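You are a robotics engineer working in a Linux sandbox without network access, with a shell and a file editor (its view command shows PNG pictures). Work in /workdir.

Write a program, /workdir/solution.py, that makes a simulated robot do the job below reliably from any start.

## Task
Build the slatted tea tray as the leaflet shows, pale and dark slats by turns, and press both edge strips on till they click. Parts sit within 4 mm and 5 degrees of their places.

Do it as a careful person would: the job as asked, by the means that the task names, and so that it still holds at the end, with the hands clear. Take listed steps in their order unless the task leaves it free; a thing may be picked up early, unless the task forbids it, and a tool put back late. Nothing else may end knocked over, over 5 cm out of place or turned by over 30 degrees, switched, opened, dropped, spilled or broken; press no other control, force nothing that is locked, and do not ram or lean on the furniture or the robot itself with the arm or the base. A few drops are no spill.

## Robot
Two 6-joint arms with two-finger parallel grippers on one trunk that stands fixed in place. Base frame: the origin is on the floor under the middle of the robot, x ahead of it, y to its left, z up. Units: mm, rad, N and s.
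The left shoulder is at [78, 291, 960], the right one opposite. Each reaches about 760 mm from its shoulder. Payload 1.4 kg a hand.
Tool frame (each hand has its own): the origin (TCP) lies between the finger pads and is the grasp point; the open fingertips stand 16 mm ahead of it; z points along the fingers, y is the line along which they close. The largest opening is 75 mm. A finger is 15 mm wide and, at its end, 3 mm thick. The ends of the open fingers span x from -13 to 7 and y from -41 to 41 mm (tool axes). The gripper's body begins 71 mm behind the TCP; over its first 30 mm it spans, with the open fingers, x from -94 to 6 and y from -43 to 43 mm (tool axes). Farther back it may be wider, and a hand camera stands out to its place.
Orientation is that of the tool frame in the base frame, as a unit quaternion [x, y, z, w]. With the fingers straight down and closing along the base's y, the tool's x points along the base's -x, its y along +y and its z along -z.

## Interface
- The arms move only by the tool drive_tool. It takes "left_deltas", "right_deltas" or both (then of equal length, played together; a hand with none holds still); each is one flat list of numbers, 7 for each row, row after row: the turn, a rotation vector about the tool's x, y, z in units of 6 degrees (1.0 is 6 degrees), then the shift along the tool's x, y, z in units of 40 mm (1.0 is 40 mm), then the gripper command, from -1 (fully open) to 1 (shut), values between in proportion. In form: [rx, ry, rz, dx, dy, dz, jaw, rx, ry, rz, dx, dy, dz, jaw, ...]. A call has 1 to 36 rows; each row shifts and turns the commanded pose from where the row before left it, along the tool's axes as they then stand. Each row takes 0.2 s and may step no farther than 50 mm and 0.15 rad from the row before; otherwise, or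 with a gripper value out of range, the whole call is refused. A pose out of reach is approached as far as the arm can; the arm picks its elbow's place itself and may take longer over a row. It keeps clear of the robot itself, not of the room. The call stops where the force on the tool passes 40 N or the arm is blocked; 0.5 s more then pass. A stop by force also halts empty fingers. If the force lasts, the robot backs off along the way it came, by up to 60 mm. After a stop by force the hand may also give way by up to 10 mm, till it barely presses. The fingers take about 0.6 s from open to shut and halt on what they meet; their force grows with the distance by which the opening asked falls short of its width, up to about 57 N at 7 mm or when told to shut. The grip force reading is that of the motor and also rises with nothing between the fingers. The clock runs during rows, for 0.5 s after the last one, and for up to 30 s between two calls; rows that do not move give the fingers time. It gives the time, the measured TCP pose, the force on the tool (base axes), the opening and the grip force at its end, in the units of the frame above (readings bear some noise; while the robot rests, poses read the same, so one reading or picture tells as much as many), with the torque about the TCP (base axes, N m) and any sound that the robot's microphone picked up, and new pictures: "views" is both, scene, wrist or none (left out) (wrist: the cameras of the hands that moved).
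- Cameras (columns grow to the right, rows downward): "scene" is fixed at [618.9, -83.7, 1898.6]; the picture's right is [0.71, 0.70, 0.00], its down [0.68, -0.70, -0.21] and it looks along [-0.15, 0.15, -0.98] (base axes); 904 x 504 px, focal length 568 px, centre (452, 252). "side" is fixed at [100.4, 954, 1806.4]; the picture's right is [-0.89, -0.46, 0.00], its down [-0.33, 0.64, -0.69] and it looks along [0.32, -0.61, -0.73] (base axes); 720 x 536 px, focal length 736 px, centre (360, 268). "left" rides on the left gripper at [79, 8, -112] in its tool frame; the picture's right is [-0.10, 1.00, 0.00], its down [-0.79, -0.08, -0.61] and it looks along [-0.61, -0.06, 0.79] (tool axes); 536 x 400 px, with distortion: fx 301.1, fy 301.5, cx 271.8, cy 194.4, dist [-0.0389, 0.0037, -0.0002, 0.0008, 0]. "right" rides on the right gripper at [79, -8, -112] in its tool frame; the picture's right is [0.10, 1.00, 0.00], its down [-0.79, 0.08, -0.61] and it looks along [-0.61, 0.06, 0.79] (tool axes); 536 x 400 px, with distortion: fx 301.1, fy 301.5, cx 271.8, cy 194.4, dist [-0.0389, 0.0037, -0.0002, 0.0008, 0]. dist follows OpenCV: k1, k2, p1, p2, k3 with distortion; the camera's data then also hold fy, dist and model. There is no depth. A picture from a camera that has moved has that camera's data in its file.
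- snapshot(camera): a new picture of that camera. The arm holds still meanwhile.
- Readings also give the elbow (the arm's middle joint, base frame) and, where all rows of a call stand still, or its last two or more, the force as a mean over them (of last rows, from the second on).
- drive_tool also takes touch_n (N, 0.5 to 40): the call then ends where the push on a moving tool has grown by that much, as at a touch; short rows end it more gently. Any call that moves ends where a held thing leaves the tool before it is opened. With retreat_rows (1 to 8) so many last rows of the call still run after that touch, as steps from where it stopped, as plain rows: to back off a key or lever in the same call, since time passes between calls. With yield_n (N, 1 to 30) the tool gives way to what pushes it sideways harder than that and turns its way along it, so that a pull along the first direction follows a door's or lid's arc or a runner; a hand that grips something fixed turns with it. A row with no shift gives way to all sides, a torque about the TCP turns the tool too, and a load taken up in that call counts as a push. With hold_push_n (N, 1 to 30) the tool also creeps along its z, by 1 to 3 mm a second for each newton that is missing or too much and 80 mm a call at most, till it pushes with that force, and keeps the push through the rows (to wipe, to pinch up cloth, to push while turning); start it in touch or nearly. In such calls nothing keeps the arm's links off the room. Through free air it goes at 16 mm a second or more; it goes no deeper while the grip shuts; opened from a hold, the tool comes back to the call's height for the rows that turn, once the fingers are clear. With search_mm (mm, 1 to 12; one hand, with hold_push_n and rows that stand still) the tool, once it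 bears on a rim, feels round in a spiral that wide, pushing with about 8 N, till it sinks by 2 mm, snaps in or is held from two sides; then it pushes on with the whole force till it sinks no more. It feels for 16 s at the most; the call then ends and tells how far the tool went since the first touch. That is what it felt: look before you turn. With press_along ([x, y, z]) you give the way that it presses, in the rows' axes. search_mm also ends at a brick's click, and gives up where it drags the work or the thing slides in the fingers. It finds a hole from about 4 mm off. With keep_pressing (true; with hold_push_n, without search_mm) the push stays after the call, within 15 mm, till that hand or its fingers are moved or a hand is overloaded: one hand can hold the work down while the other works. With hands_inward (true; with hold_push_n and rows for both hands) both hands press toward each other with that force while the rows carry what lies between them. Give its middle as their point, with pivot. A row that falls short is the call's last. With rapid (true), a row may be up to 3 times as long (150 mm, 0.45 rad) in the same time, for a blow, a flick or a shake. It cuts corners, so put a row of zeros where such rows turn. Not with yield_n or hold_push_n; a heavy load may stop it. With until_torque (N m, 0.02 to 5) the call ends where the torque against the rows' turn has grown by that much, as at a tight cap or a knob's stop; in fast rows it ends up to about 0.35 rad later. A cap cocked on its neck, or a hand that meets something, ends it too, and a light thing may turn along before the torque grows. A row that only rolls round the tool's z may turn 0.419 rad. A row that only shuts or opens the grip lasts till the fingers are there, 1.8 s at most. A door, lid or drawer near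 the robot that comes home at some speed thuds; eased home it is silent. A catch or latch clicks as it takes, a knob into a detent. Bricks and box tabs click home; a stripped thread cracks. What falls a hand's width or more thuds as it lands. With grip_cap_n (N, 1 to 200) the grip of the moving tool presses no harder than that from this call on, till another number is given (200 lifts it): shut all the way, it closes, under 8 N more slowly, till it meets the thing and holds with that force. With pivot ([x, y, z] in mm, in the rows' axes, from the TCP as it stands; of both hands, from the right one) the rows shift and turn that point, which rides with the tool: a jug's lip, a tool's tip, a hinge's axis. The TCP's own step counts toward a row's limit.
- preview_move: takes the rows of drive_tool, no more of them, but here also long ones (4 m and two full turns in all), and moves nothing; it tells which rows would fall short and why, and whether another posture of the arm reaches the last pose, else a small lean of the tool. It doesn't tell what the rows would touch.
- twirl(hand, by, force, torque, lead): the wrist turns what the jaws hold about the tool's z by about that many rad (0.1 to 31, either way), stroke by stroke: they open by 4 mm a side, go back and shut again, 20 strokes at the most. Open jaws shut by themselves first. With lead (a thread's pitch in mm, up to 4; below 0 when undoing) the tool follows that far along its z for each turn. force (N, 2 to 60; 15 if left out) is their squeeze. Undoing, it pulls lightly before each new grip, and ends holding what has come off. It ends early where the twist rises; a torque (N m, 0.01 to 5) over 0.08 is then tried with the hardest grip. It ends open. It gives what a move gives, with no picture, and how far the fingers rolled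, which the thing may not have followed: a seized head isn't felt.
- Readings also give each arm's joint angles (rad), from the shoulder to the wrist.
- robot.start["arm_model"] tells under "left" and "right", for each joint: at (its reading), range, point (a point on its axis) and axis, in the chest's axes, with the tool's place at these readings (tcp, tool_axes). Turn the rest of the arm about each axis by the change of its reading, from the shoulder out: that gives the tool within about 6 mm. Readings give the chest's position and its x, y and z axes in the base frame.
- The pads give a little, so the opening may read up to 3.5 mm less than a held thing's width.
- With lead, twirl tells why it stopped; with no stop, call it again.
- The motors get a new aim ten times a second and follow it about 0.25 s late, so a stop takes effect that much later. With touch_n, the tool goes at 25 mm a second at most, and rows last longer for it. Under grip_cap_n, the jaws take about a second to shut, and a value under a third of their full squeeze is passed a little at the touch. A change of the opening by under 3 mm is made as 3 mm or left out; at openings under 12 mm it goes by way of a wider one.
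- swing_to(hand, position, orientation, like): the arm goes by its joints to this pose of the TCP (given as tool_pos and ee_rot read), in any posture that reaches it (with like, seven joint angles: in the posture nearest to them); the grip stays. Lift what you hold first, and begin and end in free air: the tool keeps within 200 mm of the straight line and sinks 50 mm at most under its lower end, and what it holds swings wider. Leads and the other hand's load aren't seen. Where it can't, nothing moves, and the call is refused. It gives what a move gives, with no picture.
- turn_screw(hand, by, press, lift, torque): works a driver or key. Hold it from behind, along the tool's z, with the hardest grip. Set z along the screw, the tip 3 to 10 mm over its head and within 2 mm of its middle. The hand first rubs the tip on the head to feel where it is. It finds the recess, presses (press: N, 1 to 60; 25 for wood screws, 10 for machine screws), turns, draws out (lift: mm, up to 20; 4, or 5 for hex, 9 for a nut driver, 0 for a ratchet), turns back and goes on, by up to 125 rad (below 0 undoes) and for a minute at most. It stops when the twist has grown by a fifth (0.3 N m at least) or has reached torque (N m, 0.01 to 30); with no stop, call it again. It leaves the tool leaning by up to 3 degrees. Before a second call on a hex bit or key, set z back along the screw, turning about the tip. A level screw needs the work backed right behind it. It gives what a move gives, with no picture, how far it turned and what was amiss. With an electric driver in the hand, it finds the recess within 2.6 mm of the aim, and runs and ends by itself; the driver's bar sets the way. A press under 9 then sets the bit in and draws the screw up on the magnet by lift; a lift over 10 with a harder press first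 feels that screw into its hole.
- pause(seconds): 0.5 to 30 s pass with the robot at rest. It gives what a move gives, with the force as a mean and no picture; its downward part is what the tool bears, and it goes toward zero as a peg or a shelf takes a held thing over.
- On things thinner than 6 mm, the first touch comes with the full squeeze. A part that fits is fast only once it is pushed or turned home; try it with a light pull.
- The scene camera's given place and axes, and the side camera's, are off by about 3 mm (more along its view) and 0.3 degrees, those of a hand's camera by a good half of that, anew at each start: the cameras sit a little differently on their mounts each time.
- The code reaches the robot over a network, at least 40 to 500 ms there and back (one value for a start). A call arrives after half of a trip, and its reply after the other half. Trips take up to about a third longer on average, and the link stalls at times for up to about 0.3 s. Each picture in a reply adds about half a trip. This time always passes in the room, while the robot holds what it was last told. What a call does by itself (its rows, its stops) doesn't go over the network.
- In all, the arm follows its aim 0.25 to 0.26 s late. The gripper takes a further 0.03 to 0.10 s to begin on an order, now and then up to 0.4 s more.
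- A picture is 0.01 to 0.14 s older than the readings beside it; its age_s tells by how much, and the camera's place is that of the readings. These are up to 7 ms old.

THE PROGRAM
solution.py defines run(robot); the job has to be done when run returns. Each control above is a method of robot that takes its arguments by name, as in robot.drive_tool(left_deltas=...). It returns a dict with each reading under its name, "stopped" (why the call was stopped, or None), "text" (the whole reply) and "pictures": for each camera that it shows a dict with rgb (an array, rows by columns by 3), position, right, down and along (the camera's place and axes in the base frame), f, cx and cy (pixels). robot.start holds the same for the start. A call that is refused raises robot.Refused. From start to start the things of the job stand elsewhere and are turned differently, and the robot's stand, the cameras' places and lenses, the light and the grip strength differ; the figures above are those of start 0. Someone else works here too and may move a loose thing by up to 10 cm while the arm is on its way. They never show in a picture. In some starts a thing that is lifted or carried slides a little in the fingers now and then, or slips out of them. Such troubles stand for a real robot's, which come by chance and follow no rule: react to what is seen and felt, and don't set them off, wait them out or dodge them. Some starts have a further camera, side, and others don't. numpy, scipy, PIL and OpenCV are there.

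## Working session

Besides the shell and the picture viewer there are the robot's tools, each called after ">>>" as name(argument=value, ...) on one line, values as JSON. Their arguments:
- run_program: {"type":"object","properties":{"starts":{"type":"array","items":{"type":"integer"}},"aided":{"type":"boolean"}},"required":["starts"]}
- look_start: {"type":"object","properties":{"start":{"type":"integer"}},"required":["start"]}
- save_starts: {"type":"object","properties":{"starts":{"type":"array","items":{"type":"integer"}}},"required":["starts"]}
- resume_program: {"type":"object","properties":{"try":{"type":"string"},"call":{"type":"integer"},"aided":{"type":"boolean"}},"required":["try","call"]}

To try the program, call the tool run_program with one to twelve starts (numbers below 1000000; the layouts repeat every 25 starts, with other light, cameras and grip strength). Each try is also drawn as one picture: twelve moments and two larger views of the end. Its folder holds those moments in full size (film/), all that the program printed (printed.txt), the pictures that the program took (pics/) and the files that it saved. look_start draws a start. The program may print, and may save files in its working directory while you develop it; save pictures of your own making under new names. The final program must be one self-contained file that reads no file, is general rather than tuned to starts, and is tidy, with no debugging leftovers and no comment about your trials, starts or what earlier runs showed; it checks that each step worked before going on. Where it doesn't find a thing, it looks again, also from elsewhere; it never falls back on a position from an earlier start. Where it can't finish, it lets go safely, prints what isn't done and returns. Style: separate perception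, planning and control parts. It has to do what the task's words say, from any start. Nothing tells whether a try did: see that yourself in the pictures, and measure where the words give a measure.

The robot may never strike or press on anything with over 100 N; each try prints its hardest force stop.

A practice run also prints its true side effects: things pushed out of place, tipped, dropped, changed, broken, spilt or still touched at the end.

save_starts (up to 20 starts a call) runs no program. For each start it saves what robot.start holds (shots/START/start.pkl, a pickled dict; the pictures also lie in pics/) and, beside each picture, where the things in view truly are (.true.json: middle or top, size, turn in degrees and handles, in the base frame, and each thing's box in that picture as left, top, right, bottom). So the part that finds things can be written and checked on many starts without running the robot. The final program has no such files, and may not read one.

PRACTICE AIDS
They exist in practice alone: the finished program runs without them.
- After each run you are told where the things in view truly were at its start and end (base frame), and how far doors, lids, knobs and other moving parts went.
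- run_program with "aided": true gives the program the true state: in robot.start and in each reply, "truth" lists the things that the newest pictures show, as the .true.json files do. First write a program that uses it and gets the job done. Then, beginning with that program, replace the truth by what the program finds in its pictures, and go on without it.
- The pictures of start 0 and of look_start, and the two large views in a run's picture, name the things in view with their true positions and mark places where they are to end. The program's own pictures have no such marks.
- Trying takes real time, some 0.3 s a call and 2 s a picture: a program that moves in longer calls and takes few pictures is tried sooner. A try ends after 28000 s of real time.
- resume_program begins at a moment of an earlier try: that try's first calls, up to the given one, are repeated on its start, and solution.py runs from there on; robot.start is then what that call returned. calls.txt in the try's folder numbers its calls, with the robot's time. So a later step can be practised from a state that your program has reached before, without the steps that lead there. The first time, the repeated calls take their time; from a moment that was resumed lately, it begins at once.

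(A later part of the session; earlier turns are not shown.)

```bash
cd /workdir && wc -l src/* && cat src/i_job.py
```

```text
   162 src/a_head.py
   156 src/b_models.py
   311 src/c_fit.py
   134 src/d_survey.py
   137 src/e_kinematics.py
   275 src/f_world.py
   402 src/g_plan.py
   173 src/h_control.py
   424 src/i_job.py
  2174 total


# ======================================================================================
# Control: the hands' skills
# ======================================================================================

class Worker:
    """Carries out plans, looking before and after each step."""

    def __init__(self, robot):
        self.robot, self.world = robot, World(robot.start)
        self.arms = {hand: Arm(robot, hand) for hand in self.world.hands}
        self.calibrated = False

    def other(self, hand):
        return next(each for each in self.world.hands if each is not hand)

    def look(self, *hands, lengthwise=None):
        return self.world.look({hand: self.arms[hand].picture() for hand in hands}, lengthwise)

    def look_for(self, part, *hands):
        """Looks, and makes sure that the part is where it is thought to be."""
        if not (self.look(*hands, lengthwise=None if part.kind is FRAME else part) and self.world.sees(part)):
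            (part if part.state == LOOSE else self.world.frame).lose()
            raise Mishap(f"the {part.kind.name} is not where it was")

    def go(self, hand, tool):
        if np.linalg.norm((hand.pose - tool)[:3, 3]) > 25:
            self.arms[hand].travel(tool)

    def park(self, hand):
        self.go(hand, park_pose(hand))

    def approach(self, hand, tool, watch=None):
        """Goes over a pose, after the other hand has made way; that one may watch from a pose."""
        other = self.other(hand)

        def crowded(own, others):
            return hand.side * (own[1, 3] - others[1, 3]) < 200 and np.linalg.norm((own - others)[:2, 3]) < 330

        if watch is not None:
            self.arms[other].set_opening(75)
        if watch is not None and not crowded(hand.pose, watch):
            self.go(other, watch)
        elif crowded(tool, other.pose):
            self.park(other)
        self.arms[hand].travel(tool)
        if watch is not None:
            self.go(other, watch)

    def survey(self):
        """Finds all that lies loose: with the fixed cameras, and what these miss with the hands' own."""
        world = self.world
        for hand in world.hands:
            self.park(hand)
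        world.survey([world.fixed_view(name, self.robot.snapshot(camera=name)["pictures"][name])
                      for name in world.cameras])
        if world.those(LOST) or not self.calibrated:
            self.look_round()
        world.trust_unmoved()

    def look_round(self):
        """Each hand looks over its half of the table, which also calibrates it."""
        world = self.world
        for hand in world.hands:
            self.arms[hand].set_opening(75)
            for tool in lookout_poses(world, hand):
                self.arms[hand].travel(tool)
                picture = self.arms[hand].picture()
                if (world.look({hand: picture}) or self.calibrated) and world.those(LOST):
                    world.seek([world.hand_view(hand, picture)])
            self.park(hand)
        self.calibrated = True

    def recover(self):
        """Frees both hands after a mishap, and finds out how things stand."""
        for hand in self.world.hands:
            self._back_off(hand)
        for hand in self.world.hands:
            if hand.load:
                self.put_down(hand)
        self.survey()

    def _back_off(self, hand):
        arm = self.arms[hand]
        arm.relax()
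        if not hand.load and arm.jaw > 0.9 and hand.opening > 4:
            arm.open_to(hand.opening + 12)
        arm.rise()

    def withdraw(self):
        """Ends with the hands empty and clear of the work, as far as that can be done."""
        for hand, _ in itertools.product(self.world.hands, range(2)):
            try:
                if hand.load or hand.tips_height() < CLEAR_Z - TABLE_Z:
                    self._back_off(hand)
                if hand.load:
                    self.put_down(hand)
                self.park(hand)
            except Mishap as mishap:
                print(f"Setback: {mishap}")

    def put_down(self, hand):
        where = plan_put_down(self.world, hand)
        if where is None:
            raise Mishap(f"there is no room to lay the {hand.load.kind.name} down")
        self.lay_down(hand, where)

    def take(self, part, stance):
        hand, kind = stance.grasp.hand, part.kind
        arm = self.arms[hand]
        part.node.local = stance.where

        def tool(rise=0.0):
            return shifted(part.pose @ stance.grasp.tool, rise * UP)

        arm.set_opening(stance.opening)
        self.approach(hand, tool())
        self.look_for(part, hand)
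        arm.slide(tool(kind.size[2] + 8), rests=1)
        self.look_for(part, hand)
        arm.settle(tool(kind.size[2] + 8), 1.5, 1.0 * DEG)
        arm.slide(tool(4), pace=8)
        arm.settle(tool(4), 2.0, 1.2 * DEG, tries=2, upright=0.7)
        self._touch_down(hand, tool(), on_table=kind is not PAN)
        if hand.pose[2, 3] > tool(7)[2, 3]:
            part.lose()
            raise Mishap(f"the fingers did not get down round the {kind.name}")
        arm.open_to(0)
        if abs(hand.opening - kind.grip_width) > 4:
            part.lose()
            raise Mishap(f"the fingers did not close on the {kind.name}")
        hand.take_load(part)

    def _touch_down(self, hand, tool, on_table):
        """Lowers the fingertips till they rest lightly on what is under them."""
        arm = self.arms[hand]
        arm.trim[2] = -3.5
        arm.slide(shifted(tool, -6 * UP), pace=6)
        if on_table and abs(hand.tips_height()) < 6:
            hand.tips_on_table()
        arm.ease()

    def tool_for(self, hand, where):
        """The tool's pose that has its load at a pose."""
        return where @ inverse(hand.load.node.local)

    def let_go(self, hand, opening):
        part, hand.load = hand.load, None
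        self.arms[hand].open_to(opening)
        return part

    def lay_down(self, hand, where):
        """Sets the load on the table and lets go."""
        arm, part = self.arms[hand], hand.load
        self.approach(hand, self.tool_for(hand, where))
        self.look(hand, lengthwise=part)
        arm.slide(self.tool_for(hand, shifted(where, 8 * UP)))
        arm.settle(self.tool_for(hand, shifted(where, 8 * UP)), 1.5, 0.7 * DEG)
        arm.slide(self.tool_for(hand, shifted(where, -2.5 * UP)), pace=5)
        rest = flat_pose(*part.pose[:2, 3], where[2, 3], yaw_of(part.pose))
        self.let_go(hand, part.kind.grip_width + 10).put(LOOSE, rest, lying(3, 2))
        arm.rise()
        self.look_for(part, hand)

    def carry_out(self, transfer):
        hand = transfer.take.grasp.hand
        self.take(transfer.part, transfer.take)
        if transfer.place is None:
            self.lay_down(hand, transfer.leave.where)
        else:
            self.seat(hand, transfer)

    def seat(self, hand, transfer):
        """Lines the load up over its place in the frame, works it in, and lets go."""
        world, arm, part, watcher = self.world, self.arms[hand], hand.load, self.other(hand)
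        fitting = Fitting(world, part, transfer.place, transfer.leave.where)
        self.approach(hand, fitting.tool(fitting.hover()), watch_pose(watcher, fitting.pose[:3, 3]))
        for _ in range(4):
            self._line_up(hand, fitting)
            if self._work_in(arm, fitting):
                self._look_at_load(hand)
                if fitting.is_in():
                    break
            arm.slide(fitting.tool(fitting.hover(28)), pace=8)
        else:
            raise Mishap(f"the {part.kind.name} does not go in")
        arm.ease()
        rest = shifted(fitting.pose, part.kind.rest_z * UP)
        self.let_go(hand, transfer.leave.opening).put(SEATED, rest, spread((1.5, 1.0, 2.0), (1.5, 1.0, 0.7)), world.frame.node)
        part.place = transfer.place
        arm.rise()
        self.look_for(part, hand, watcher)

    def _look_at_load(self, hand):
        part, frame = hand.load, self.world.frame
        if not (self.look(hand, self.other(hand), lengthwise=part) and self.world.sees(frame)):
            frame.lose()
            raise Mishap("the frame is not where it was")
        if not self.world.sees(part):
            raise Mishap(f"the {part.kind.name} has shifted in the fingers")

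    def _line_up(self, hand, fitting):
        """Comes down over the place, and steers till both hands' cameras show the load in line."""
        arm, hover = self.arms[hand], fitting.hover()

        def in_line(tolerance):
            miss = fitting.offsets() - hover
            return (np.abs(miss[:, :2]) < tolerance).all() and miss[:, 2].mean() < 3 and np.ptp(miss[:, 2]) < 3

        self._look_at_load(hand)
        tool = fitting.tool(fitting.hover(-fitting.hover(0)[0, 2]))
        if hand.room(tool) < 4 or clearance(self.world, tool, hand.opening) < -2:
            raise Mishap(f"the {fitting.kind.name} lies askew in the fingers")
        for _ in range(3):
            for _ in range(3):
                if not in_line(1.0):
                    arm.steer(fitting.tool(hover))
                if arm.lag > 12:
                    raise Mishap(f"something is in the way of the {fitting.kind.name}")
            self._look_at_load(hand)
            if in_line(2.5):
                break

    def _work_in(self, arm, fitting):
        """Lands the load lightly, again and again, till both ends are in and down. Tells whether they are."""
        search, misses = (0, 0, 1.2, -1.2, 2.4, -2.4), 0
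        for _ in range(18):
            start, goal, doubtful = fitting.next_landing(search[misses])
            ends_in, height = fitting.inside().sum(), fitting.heights().max()

            def got_on():
                return fitting.inside().sum() > ends_in if ends_in < 2 else fitting.heights().max() < height - 4

            if misses or (ends_in < 2 and (fitting.heights() < start[:, 2] - 3)[doubtful].any()):
                arm.slide(shifted(fitting.tool(start), 9 * UP), pace=8)
            arm.slide(fitting.tool(goal), pace=5)
            if fitting.is_down() and (not got_on() or fitting.heights().max() < fitting.kind.rest_z + 1.5):
                return True
            landed = fitting.offsets()
            arm.trim += 0.6 * miss_between(fitting.tool(landed), fitting.tool(np.c_[goal[:, :2], landed[:, 2]]))
            if not got_on():
                arm.follow([fitting.tool(offsets) for offsets in fitting.sweep(goal, doubtful)])
            misses = 0 if got_on() else misses + 1
            if misses == len(search):
                break
        return False

    def pull_frame(self, goal):
        """Grips a long wall of the frame and slides it over the table to the goal."""
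        world, frame = self.world, self.world.frame
        plan = plan_pull(world, goal)
        if plan is None:
            raise Mishap("no hand reaches the frame")
        hand, grip = plan
        arm = self.arms[hand]
        arm.set_opening(40)
        self.approach(hand, frame.pose @ grip)
        self.look_for(frame, hand)
        arm.slide(frame.pose @ grip, pace=10)
        arm.settle(frame.pose @ grip, 2.5, 1.5 * DEG, tries=2)
        arm.open_to(0)
        if abs(hand.opening - (91 - INNER_Y)) > 4:
            raise Mishap("the fingers did not close on the frame's wall")
        held = inverse(hand.pose) @ frame.pose
        arm.slide(goal @ grip, pace=6)
        arm.settle(goal @ grip, 6.0, 2 * DEG, tries=2, upright=4, gain=0.9)
        arm.relax()
        reached = hand.pose @ held
        frame.put(LOOSE, flat_pose(*reached[:2, 3], TABLE_Z, yaw_of(reached)), lying(5, 3))
        arm.open_to(36)
        arm.rise()
        self.look_for(frame, hand)

    def hook(self, part):
        """Draws a part nearer with the shut fingertips."""
        push = plan_hook(self.world, part)
        if push is None:
            raise Mishap(f"one {part.kind.name} is out of reach")
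        hand, planned = push.hand, part.pose
        arm = self.arms[hand]

        def tool(rise):
            return shifted(push.tool, (part.pose - planned)[:3, 3] + rise * UP)

        arm.set_opening(0)
        self.approach(hand, tool(0))
        for rise in (35, 18):
            self.look_for(part, hand)
            arm.slide(tool(rise), pace=8, rests=2)
        arm.settle(tool(18), 2.0, 1.5 * DEG)
        arm.trim[2] = -3.5
        arm.slide(tool(-8), pace=5, rests=1)
        arm.slide(shifted(tool(-8), push.shift), pace=6)
        part.lose()
        arm.slide(shifted(hand.pose, -6 * unit(push.shift) + 25 * UP))
        self.survey()

    def press_strip(self, part):
        """Presses on the middle of the strip, harder and harder, till it clicks home."""
        spot = np.array([0, 0, STRIP.size[2]])
        push = plan_press(self.world, transform(part.pose, spot))
        if push is None:
            raise Mishap("no hand reaches the edge strip")
        arm = self.arms[push.hand]
        arm.set_opening(0)
        self.approach(push.hand, push.tool)
        self.look_for(part, push.hand)
        outward = unit((part.pose - self.world.frame.pose)[:3, 3] * (1, 1, 0))
        tool = fingertips_at(transform(part.pose, spot) + 3 * outward, push.tool[:3, :3])
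        arm.slide(shifted(tool, 8 * UP))
        arm.settle(shifted(tool, 8 * UP), 2.0, 1.5 * DEG)
        for depth in range(24, 140, 6):
            arm.slide(shifted(tool, -depth * UP), pace=4)
            done = part.clicked or arm.force[2] > 32
            part.clicked |= "snap" in arm.heard or "click" in arm.heard
            if done:
                break
        arm.slide(shifted(tool, 18 * UP), pace=10)
        arm.rise()
        if not part.clicked:
            raise Mishap("the edge strip did not click")


# ======================================================================================
# The job
# ======================================================================================

class Job:
    MOST_STEPS, MOST_MISHAPS, MOST_PULLS = 120, 30, 6
    NEAR_ENOUGH, NEAR_FOR_PAN = 465, 505        # of the frame's middle, ahead of the robot

    def __init__(self, robot):
        self.worker = Worker(robot)
        self.world = self.worker.world
        self.pulls = 0

    def open_places(self, kind):
        filled = [part.place for part in self.world.those(SEATED, kind)]
        return [place for place in range(kind.count) if place not in filled]

    def make_room(self, kind):
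        """One step toward having the frame where the hands reach all of it. Tells whether one was taken.

        The strips that lie before the frame are laid aside. While there is no room for that, the
        first parts go in where the frame stands, or else the strips and the frame close up.
        """
        world, worker, x = self.world, self.worker, self.world.frame.pose[0, 3]
        strips = sorted(world.those(LOOSE, STRIP), key=lambda part: part.pose[0, 3])
        if x < self.NEAR_ENOUGH or self.pulls >= self.MOST_PULLS or world.those(SEATED, PALE_SLAT):
            return False
        way = frame_way(world, frame_spot(world, strips))
        strips = [strip for strip in strips if (strip.footprint() & grown(way, 16)).any()]
        for strip in reversed(strips):
            transfer = plan_relay(world, strip, self.open_places(STRIP), way)
            if transfer and transfer.leave.cost < 0.5:
                worker.carry_out(transfer)
                return True
        parts = world.those(LOOSE, kind)
        if strips and kind in (PAN, BEARER) and parts and easily_seated(world, parts[0], self.open_places(kind)):
            return False
        goal = frame_spot(world)
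        for strip in strips if goal[0, 3] > self.NEAR_FOR_PAN else ():
            spot = front_spot(world, strip)
            transfer = None if spot is None else plan_move(world, strip, spot)
            if transfer:
                worker.carry_out(transfer)
                return True
        if goal[0, 3] > x - 15:
            return False
        self.pulls += 1
        worker.pull_frame(goal)
        return True

    def advance(self, kind):
        """One step toward having a further part of this kind in the frame."""
        world, places = self.world, self.open_places(kind)
        parts = sorted(world.those(LOOSE, kind), key=lambda part: part.pose[0, 3])
        if not parts:
            raise Mishap(f"one {kind.name} is not to be seen")
        transfer = plan_direct(world, kind, places) or plan_relay(world, parts[0], places)
        if transfer is None:
            self.worker.hook(parts[0])
            return
        self.worker.carry_out(transfer)

    def step(self):
        """Does the next thing. Tells whether there was one."""
        if self.world.frame.state == LOST:
            raise Mishap("the frame is not to be seen")
        kinds = [kind for kind in LEAFLET_ORDER if self.open_places(kind)]
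        unpressed = [part for part in self.world.those(SEATED, STRIP) if not part.clicked]
        if unpressed and kinds in ([], [STRIP]):
            self.worker.press_strip(unpressed[0])
        elif kinds and not self.make_room(kinds[0]):
            self.advance(kinds[0])
        return bool(kinds or unpressed)

    def do(self):
        mishaps, action = 0, self.worker.survey
        for _ in range(self.MOST_STEPS):
            try:
                if action:
                    action()
                action = None
                if not self.step():
                    break
            except Mishap as mishap:
                print(f"Setback: {mishap}")
                mishaps, action = mishaps + 1, self.worker.recover
                if mishaps > self.MOST_MISHAPS:
                    break
        self.worker.withdraw()
        self.report()

    def report(self):
        undone = [f"{len(self.open_places(kind))} x {kind.name} not in place"
                  for kind in LEAFLET_ORDER if self.open_places(kind)]
        undone += ["edge strip not clicked home" for part in self.world.those(SEATED, STRIP) if not part.clicked]
        print("Not done: " + "; ".join(undone) if undone else "The tray is built.")


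def run(robot):
    Job(robot).do()
```

```bash
cd /workdir && cat src/g_plan.py
```

```text
# ======================================================================================
# Planning: grasps, free spots and pushes
# ======================================================================================

HALF_TURN = flat_pose(0, 0, 0, np.pi)
CLEAR_Z = TABLE_Z + PEG_Z + 16
FAR = 1e3


def clearance(world, tool, opening, ignore=(), rises=(0, 25, 50)):
    """The least distance from a hand, coming straight down to a pose, to the things round it."""
    points = transform(tool, hand_points(opening))
    if world.foreign[cells_of(points)].any():
        return -FAR
    least = transform(tool, BODY_POINTS)[:, 2].min() - TABLE_Z
    points = np.vstack([points + rise * UP for rise in rises])
    points = points[points[:, 2] < CLEAR_Z]
    for part in world.known():
        if part not in ignore and part.state != HELD and len(points):
            local = transform(inverse(part.pose), points)
            local = local[part.shape.bounds.depth(local) < 10]
            least = min(least, part.shape.depth(local).min()) if len(local) else least
    return least


def shortfall(value, enough, least):
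    """A cost that grows from 0 where there is enough to 1 at the least, and is infinite below."""
    return np.inf if value < least else max(0.0, (enough - value) / (enough - least)) ** 2


@dataclass(frozen=True)
class Grasp:
    """The fingers across a part, so far from its middle toward the hand's camera."""

    hand: Hand
    kind: Kind
    offset: float
    pitch: float

    @property
    def tool(self):
        """The tool's pose in the part's frame."""
        height = self.kind.tips_z + 16 * np.cos(self.pitch) + 7 * np.sin(self.pitch)
        return pose((-self.offset - 12 * np.sin(self.pitch), 0, height), hand_axes(0, self.pitch))

    @property
    def cost(self):
        return ((self.pitch - 12 * DEG) / (22 * DEG)) ** 2 + 0.6 * (self.offset / self.kind.grip_range) ** 2


@dataclass
class Stance:
    """A grasp at one pose of a part, with the opening that fits there."""

    grasp: Grasp
    where: np.ndarray
    opening: float
    cost: float

    @property
    def tool(self):
        return self.where @ self.grasp.tool


def usual_grasps(world, kind):
    return [Grasp(hand, kind, share * kind.grip_range, pitch) for hand in world.hands
            for share in (-0.5, 0, 0.33, 0.66, 1) for pitch in np.arange(5 * DEG, kind.most_pitch + 0.01, 5 * DEG)]


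def awkward_grasps(world, kind):
    """Grasps that will do to bring a part nearer: also by its end, and with the hand leaning far."""
    end = kind.grip_range if kind is PAN else min(kind.size[0] / 2 - 12, 90)
    return [Grasp(hand, kind, share * end, pitch * DEG) for hand in world.hands
            for share in (-1, -0.6, -0.3, 0, 0.3, 0.6, 0.8, 1) for pitch in (5, 15, 25, 32, 38, 43, 47)]


def stance(world, part, grasp, where, gaps, least_room, rise=0.0):
    """The better of the two ways round to have this grasp on the part at a pose, or None."""
    options = []
    for turned in (where, where @ HALF_TURN):
        tool = turned @ grasp.tool
        if grasp.hand.kinematics.solve(tool)[1] < -25:
            continue
        room = grasp.hand.room(tool)
        room = min(room, grasp.hand.room(shifted(tool, rise * UP))) if rise and room >= least_room else room
        for gap in gaps if room >= least_room else ():
            opening = grasp.kind.grip_width + 2 * gap
            clear = clearance(world, tool, opening, [part])
            cost = 2 * shortfall(room, 22, least_room) + shortfall(clear, 5, 1) + 0.08 * (gaps[0] - gap)
            options.append(Stance(grasp, turned, opening, cost))
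            if clear > 5:
                break
    return min((option for option in options if option.cost < np.inf), key=lambda option: option.cost, default=None)


def taking(world, part, grasp, where=None):
    return stance(world, part, grasp, part.pose if where is None else where, (9, 6, 4), 9)


def setting(world, part, grasp, where, rise=0.0):
    return stance(world, part, grasp, where, (4,), 8, rise)


def place_pose(world, kind, place):
    return world.frame.pose @ kind.places[place]


def seating(world, part, grasp, place):
    rise = max(part.kind.entry_z, WALL_Z) + 5 - part.kind.places[place][2, 3]
    return setting(world, part, grasp, place_pose(world, part.kind, place), rise)


@dataclass
class Transfer:
    """One hand takes a part and sets it down: in a place of the frame, or on the table."""

    part: Part
    take: Stance
    leave: Stance
    place: int = None

    @property
    def cost(self):
        return self.take.cost + self.leave.cost + self.take.grasp.cost


def cheapest(options):
    return min(options, key=lambda option: option.cost, default=None)


def plan_direct(world, kind, places):
    """The easiest way to bring a loose part of this kind straight into one of these places."""
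    parts, options = world.those(LOOSE, kind), []
    for grasp in usual_grasps(world, kind) if parts else ():
        takes = [(part, take) for part in parts for take in [taking(world, part, grasp)] if take]
        for place in places if takes else ():
            leave = seating(world, parts[0], grasp, place)
            options += [Transfer(part, take, leave, place) for part, take in takes if leave]
    return cheapest(options)


def plan_move(world, part, where):
    """The easiest way to lay a part at a pose on the table."""
    pairs = ((taking(world, part, grasp), grasp) for grasp in usual_grasps(world, part.kind))
    pairs = [(take, setting(world, part, grasp, where)) for take, grasp in pairs if take]
    return cheapest([Transfer(part, take, leave) for take, leave in pairs if leave])


def free_spots(world, part, margin, reserved=False):
    """Poses on the table where the part would lie this far from all else, and from reserved cells."""
    free = np.minimum(world.free_distance([part], reserved) - margin, distance_inside(world.table) - 12)
    spots = GRID[::6, ::6].reshape(-1, 2)
    spine = np.linspace(-0.5, 0.5, 13) * (part.kind.size[0] - part.kind.size[1])
    for yaw in np.arange(0, np.pi, 15 * DEG):
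        line = spots[:, None] + np.outer(spine, (np.cos(yaw), np.sin(yaw)))
        for x, y in spots[free[cells_of(line)].min(axis=1) > part.kind.size[1] / 2]:
            yield flat_pose(x, y, TABLE_Z, yaw)


def plan_put_down(world, hand):
    """The nearest free spot where a hand can lay its load, as it holds it."""
    part = hand.load
    grip = inverse(part.node.local)
    spots = [where @ turn for where in free_spots(world, part, 14) for turn in (np.eye(4), HALF_TURN)]

    def effort(where):
        radius, turn = np.linalg.norm(where[:2, 3] - hand.kinematics.base), wrap(yaw_of(where) - yaw_of(part.pose))
        return ((radius - 450) / 90) ** 2 + turn ** 2 + np.linalg.norm((where - part.pose)[:2, 3]) / 200

    for where in sorted(spots, key=effort)[:600]:
        if hand.room(where @ grip) > 12 and clearance(world, where @ grip, part.kind.grip_width + 12) > 4:
            return where
    return None


def plan_relay(world, part, places, reserved=False):
    """A way to lay a part where a hand can take it on to one of the places."""
    takes = [take for grasp in awkward_grasps(world, part.kind) for take in [taking(world, part, grasp)] if take]
    takes = sorted(takes, key=lambda take: take.cost + 0.5 * take.grasp.cost)[:3]
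    seats = [seating(world, part, grasp, place) for grasp in usual_grasps(world, part.kind) for place in places]
    seats = sorted(filter(None, seats), key=lambda seat: seat.cost + seat.grasp.cost)
    seats = [next(each for each in seats if each.grasp.pitch == pitch) for pitch in {seat.grasp.pitch for seat in seats}]
    seats.sort(key=lambda seat: seat.cost + seat.grasp.cost)
    if not takes or not seats:
        return None

    def awkwardness(where):
        total = np.linalg.norm((where - part.pose)[:2, 3]) / 400
        for grasp in (takes[0].grasp, seats[0].grasp):
            out = where[:2, 3] - grasp.hand.kinematics.base
            total += ((np.linalg.norm(out) - 450) / 90) ** 2 + 0.3 * np.sin(yaw_of(where) - np.arctan2(*out[::-1])) ** 2
        return total

    options = []
    for where in sorted(free_spots(world, part, 22, reserved), key=awkwardness)[:400]:
        again = ((taking(world, part, seat.grasp, where), seat) for seat in seats)
        onward = min((Transfer(part, take, seat).cost for take, seat in again if take), default=None)
        for take in takes if onward is not None else ():
            leave = setting(world, part, take.grasp, where)
            if leave:
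                options.append((leave.cost + onward + take.cost + 0.02 * len(options), Transfer(part, take, leave)))
                break
        if len(options) >= 20:
            break
    return min(options, key=lambda option: option[0])[1] if options else None


class Fitting:
    """The way of a held part into a place, told by how far its two bearing points lie from theirs.

    Such offsets are two rows of along, across and up. The end under the hand's camera goes in
    first, well clear of the wall before it, and is then drawn up to that wall to let in the other.
    """

    TILT, STEP, CAUGHT = np.array([0.0, 8.5]), 9.0, 4.0

    def __init__(self, world, part, place, where):
        self.world, self.part, self.kind, self.place = world, part, part.kind, place
        self.local = part.kind.places[place]
        if where[:3, 0] @ self.pose[:3, 0] < 0:
            self.local = self.local @ HALF_TURN
        self.entry = self.kind.entry_z - self.local[2, 3]

    @property
    def pose(self):
        return self.world.frame.pose @ self.local

    def offsets(self):
        points = np.outer(SIDES, (self.kind.bearing, 0, 0))
        return transform(inverse(self.pose) @ self.part.pose, points) - points

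    def heights(self):
        return self.offsets()[:, 2]

    def tool(self, offsets):
        """The pose of the tool that has the part at these offsets."""
        _, across, up = (offsets[1] - offsets[0]) / (2 * self.kind.bearing)
        return self.pose @ pose(offsets.mean(axis=0), rotation((0, -up, across))) @ inverse(self.part.node.local)

    def hover(self, rise=5.0):
        """The offsets at which the part is lined up, clear of walls and pegs."""
        height = max(self.kind.entry_z, WALL_Z) + rise - self.local[2, 3]
        return np.c_[np.full(2, self.kind.end_room), np.zeros(2), height + self.TILT]

    def inside(self):
        return self.heights() < self.entry - self.CAUGHT

    def next_landing(self, aside):
        """The offsets from which the next landing starts, those it aims at, and which ends are in doubt."""
        heights, inside, room = self.heights(), self.inside(), self.kind.end_room
        if inside.all():
            along, doubtful = 0.0, np.ones(2, bool)
            start, goal = np.full(2, heights.max() + 3), np.full(2, max(heights.max() - 14, self.kind.rest_z - 7))
        elif inside.any():
            along, doubtful = -room if inside[0] else room, ~inside
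            start, goal = np.where(inside, self.entry - self.STEP - 1, self.entry + 4), np.full(2, self.entry - self.STEP)
        else:
            along, doubtful = room, np.ones(2, bool)
            start, goal = self.entry + 3 + self.TILT, self.entry - self.STEP + self.TILT
        flat = np.c_[np.full(2, along), aside * doubtful]
        return np.c_[flat, start], np.c_[flat, goal], doubtful

    def sweep(self, goal, doubtful):
        """Offsets that wipe the doubtful ends to and fro across their openings, or round them for pegs."""
        phases = np.linspace(0, 4 * np.pi, 17)[1:]
        sizes = np.interp(phases, (0, 1.5, 6, 4 * np.pi), (3, 6.5, 6, 0))
        wipes = np.c_[sizes * np.cos(phases) * (self.kind.end_room == 0) * 0.7, sizes * np.sin(phases), 0 * phases]
        return [goal + np.outer(doubtful, wipe) for wipe in wipes]

    def is_down(self):
        return self.heights().max() < self.kind.rest_z + self.kind.leeway

    def is_in(self):
        return self.is_down() and (np.abs(self.offsets()[:, :2]) < 3.5).all()


def front_spot(world, strip):
    """The pose nearest the robot at which a strip can lie before the frame, leaving finger room."""
    free = np.minimum(world.free_distance([strip]) - 14, distance_inside(world.table) - 9)
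    spine = np.c_[np.zeros(19), np.linspace(-130, 130, 19)]
    sideways = sorted(np.arange(-60, 61, 10), key=abs)
    for x, shift in itertools.product(np.arange(GRID[0, 0, 0], strip.pose[0, 3] - 8, 2.0), sideways):
        y = world.frame.pose[1, 3] + shift
        if free[cells_of(spine + (x, y))].min() > STRIP.size[1] / 2:
            return flat_pose(x, y, TABLE_Z, 90 * DEG)
    return None


def frame_spot(world, ignore=()):
    """The pose nearest the robot to which the frame can be drawn, square to it, leaving finger room."""
    frame, options = world.frame, []
    yaw = yaw_of(frame.pose) + wrap(90 * DEG - yaw_of(frame.pose), np.pi)
    wanted = {STRIP: 26, BEARER: 22}
    gaps = [(distance_inside(~part.footprint()), wanted.get(part.kind, 8), 3 if part.kind is STRIP else 1)
            for part in world.those(LOOSE) if part is not frame and part not in ignore]
    gaps += [(distance_inside(world.table), 10, 3), (distance_inside(~world.foreign), 10, 3)]
    body = np.stack(np.meshgrid(np.linspace(-150, 150, 31), np.linspace(-91, 91, 19), [0]), axis=-1).reshape(-1, 3)
    x, y = frame.pose[:2, 3]
    for nearer, aside in itertools.product(np.arange(0, 300, 4), np.arange(-40, 41, 5)):
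        where = flat_pose(x - nearer, y + aside, TABLE_Z, yaw)
        cells = cells_of(transform(where, body))
        crowding = sum(weight * max(0, gap - distance[cells].min()) for distance, gap, weight in gaps)
        options.append((max(x - nearer, 420) + 0.15 * abs(aside) + 0.1 * abs(y + aside) + 1.5 * crowding, where))
    return min(options, key=lambda option: option[0])[1]


def frame_way(world, goal):
    """The cells over which the frame passes on its way to a goal."""
    return fill_hull(np.vstack([transform(where, FRAME.shape.bounds.corners) for where in (world.frame.pose, goal)]))


def easily_seated(world, part, places):
    """Whether the hands reach all these places with room to spare."""
    def easy(place):
        seats = (seating(world, part, grasp, place) for grasp in usual_grasps(world, part.kind))
        return any(seat.cost < 0.3 for seat in seats if seat)

    return all(map(easy, places))


def plan_pull(world, goal):
    """The hand, and its pose in the frame's axes, that best draws the frame by a long wall."""
    options = []
    for hand, side, along, turn, pitch in itertools.product(world.hands, SIDES, (-30, 0, 30), (0, np.pi), (10, 18, 25, 32)):
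        grip = pose((along, side * (INNER_Y + 91) / 2, WALL_Z - 1), hand_axes(turn, pitch * DEG))
        room = min(hand.room(where @ grip) for where in (world.frame.pose, goal))
        if room > 4 and clearance(world, world.frame.pose @ grip, 40, [world.frame]) > 2:
            options.append((2 * shortfall(room, 22, 4) + (along / 30) ** 2 + (pitch / 30) ** 2, hand, grip))
    return min(options, key=lambda option: option[0])[1:] if options else None


def fingertips_at(point, axes):
    return pose(point - axes @ TIP, axes)


@dataclass
class Push:
    """The shut fingertips go down at one pose and then along the table by a shift."""

    hand: Hand
    tool: np.ndarray
    shift: np.ndarray
    cost: float


def plan_hook(world, part):
    """A push that brings a part which lies beyond any grasp nearer: from behind it, or else on its end."""
    hand = min(world.hands, key=lambda hand: np.linalg.norm(part.pose[:2, 3] - hand.kinematics.base))
    out = np.r_[part.pose[:2, 3] - hand.kinematics.base, 0]
    along, across = (part.pose[:3, k] * np.sign(part.pose[:3, k] @ out) for k in (0, 1))
    length, width = part.kind.size[:2] / 2
    radius, out = np.linalg.norm(out), unit(out)
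    slant = along @ out
    pushes = [(-share * length * along + (width + behind) * across, -unit(across + out), reach, cost + extra)
              for behind, extra in ((11, 0), (7, 0.6), (4, 1.5))
              for share, reach, cost in ((0, np.clip(radius - 460, 50, 130), 6 * slant ** 2), (0.35, 80, 1.5), (0.75, 60, 2))]
    pushes += [(end * (length + 14) * along - 2 * across, -unit(end * along + 0.6 * across), 55, 6 + end * slant)
               for end in SIDES]
    options = []
    for (offset, way, reach, cost), lean, spin in itertools.product(pushes, range(10, 62, 3), (-85, 85)):
        point = part.pose[:3, 3] + offset + 4.5 * UP
        heading = np.arctan2(*(point[:2] - hand.kinematics.base)[::-1])
        tool = fingertips_at(point, hand_axes(heading, lean * DEG) @ rotation((0, 0, spin * DEG)))
        if hand.kinematics.solve(tool)[1] < -25 or way @ tool[:3, 0] < -0.5:
            continue
        cost += shortfall(hand.room(tool), 12, 2) + (lean / 40) ** 2
        if cost < np.inf:
            clear = min(clearance(world, shifted(tool, share * reach * way), 0, [part]) for share in (0, 0.5))
            options.append(Push(hand, tool, reach * way, cost + shortfall(clear, 5, 0)))
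    return cheapest([option for option in options if option.cost < np.inf])


def plan_press(world, point):
    """The hand and pose whose shut fingertips press most squarely on a point."""
    options = []
    for hand, yaw, pitch in itertools.product(world.hands, range(-60, 61, 30), range(8, 41, 4)):
        heading = np.arctan2(*(point[:2] - hand.kinematics.base)[::-1])
        axes = hand_axes(heading, pitch * DEG) @ rotation((0, 0, yaw * DEG))
        tool = fingertips_at(point, axes)
        cost = shortfall(hand.room(tool), 25, 6) + (pitch / 20) ** 2 + (yaw / 90) ** 2
        options.append(Push(hand, tool, -UP, cost))
    return cheapest([option for option in options if option.cost < np.inf])


def park_pose(hand):
    return hand.kinematics.from_polar(hand.side * 62 * DEG, 250, 990, 0, 5 * DEG)


def watch_pose(hand, point, distance=275.0):
    """A pose from which the hand's camera looks at a point from the hand's own side."""
    bearing = -hand.side * 58 * DEG
    position = point[:2] - distance * np.array([np.cos(bearing), np.sin(bearing)])
    return pose(np.r_[position, TABLE_Z + 190], hand_axes(bearing, 28 * DEG))


def lookout_poses(world, hand):
    """Poses from which a hand's camera surveys its half of the table."""
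    y = world.frame.pose[1, 3] if world.frame.state != LOST else 0.0
    return [pose((x, y + hand.side * aside, TABLE_Z + height), hand_axes(-hand.side * yaw * DEG, pitch * DEG))
            for x, aside, height, yaw, pitch in ((390, 130, 200, 30, 10), (420, 230, 150, 85, 15), (500, 270, 200, 0, 25))]
```

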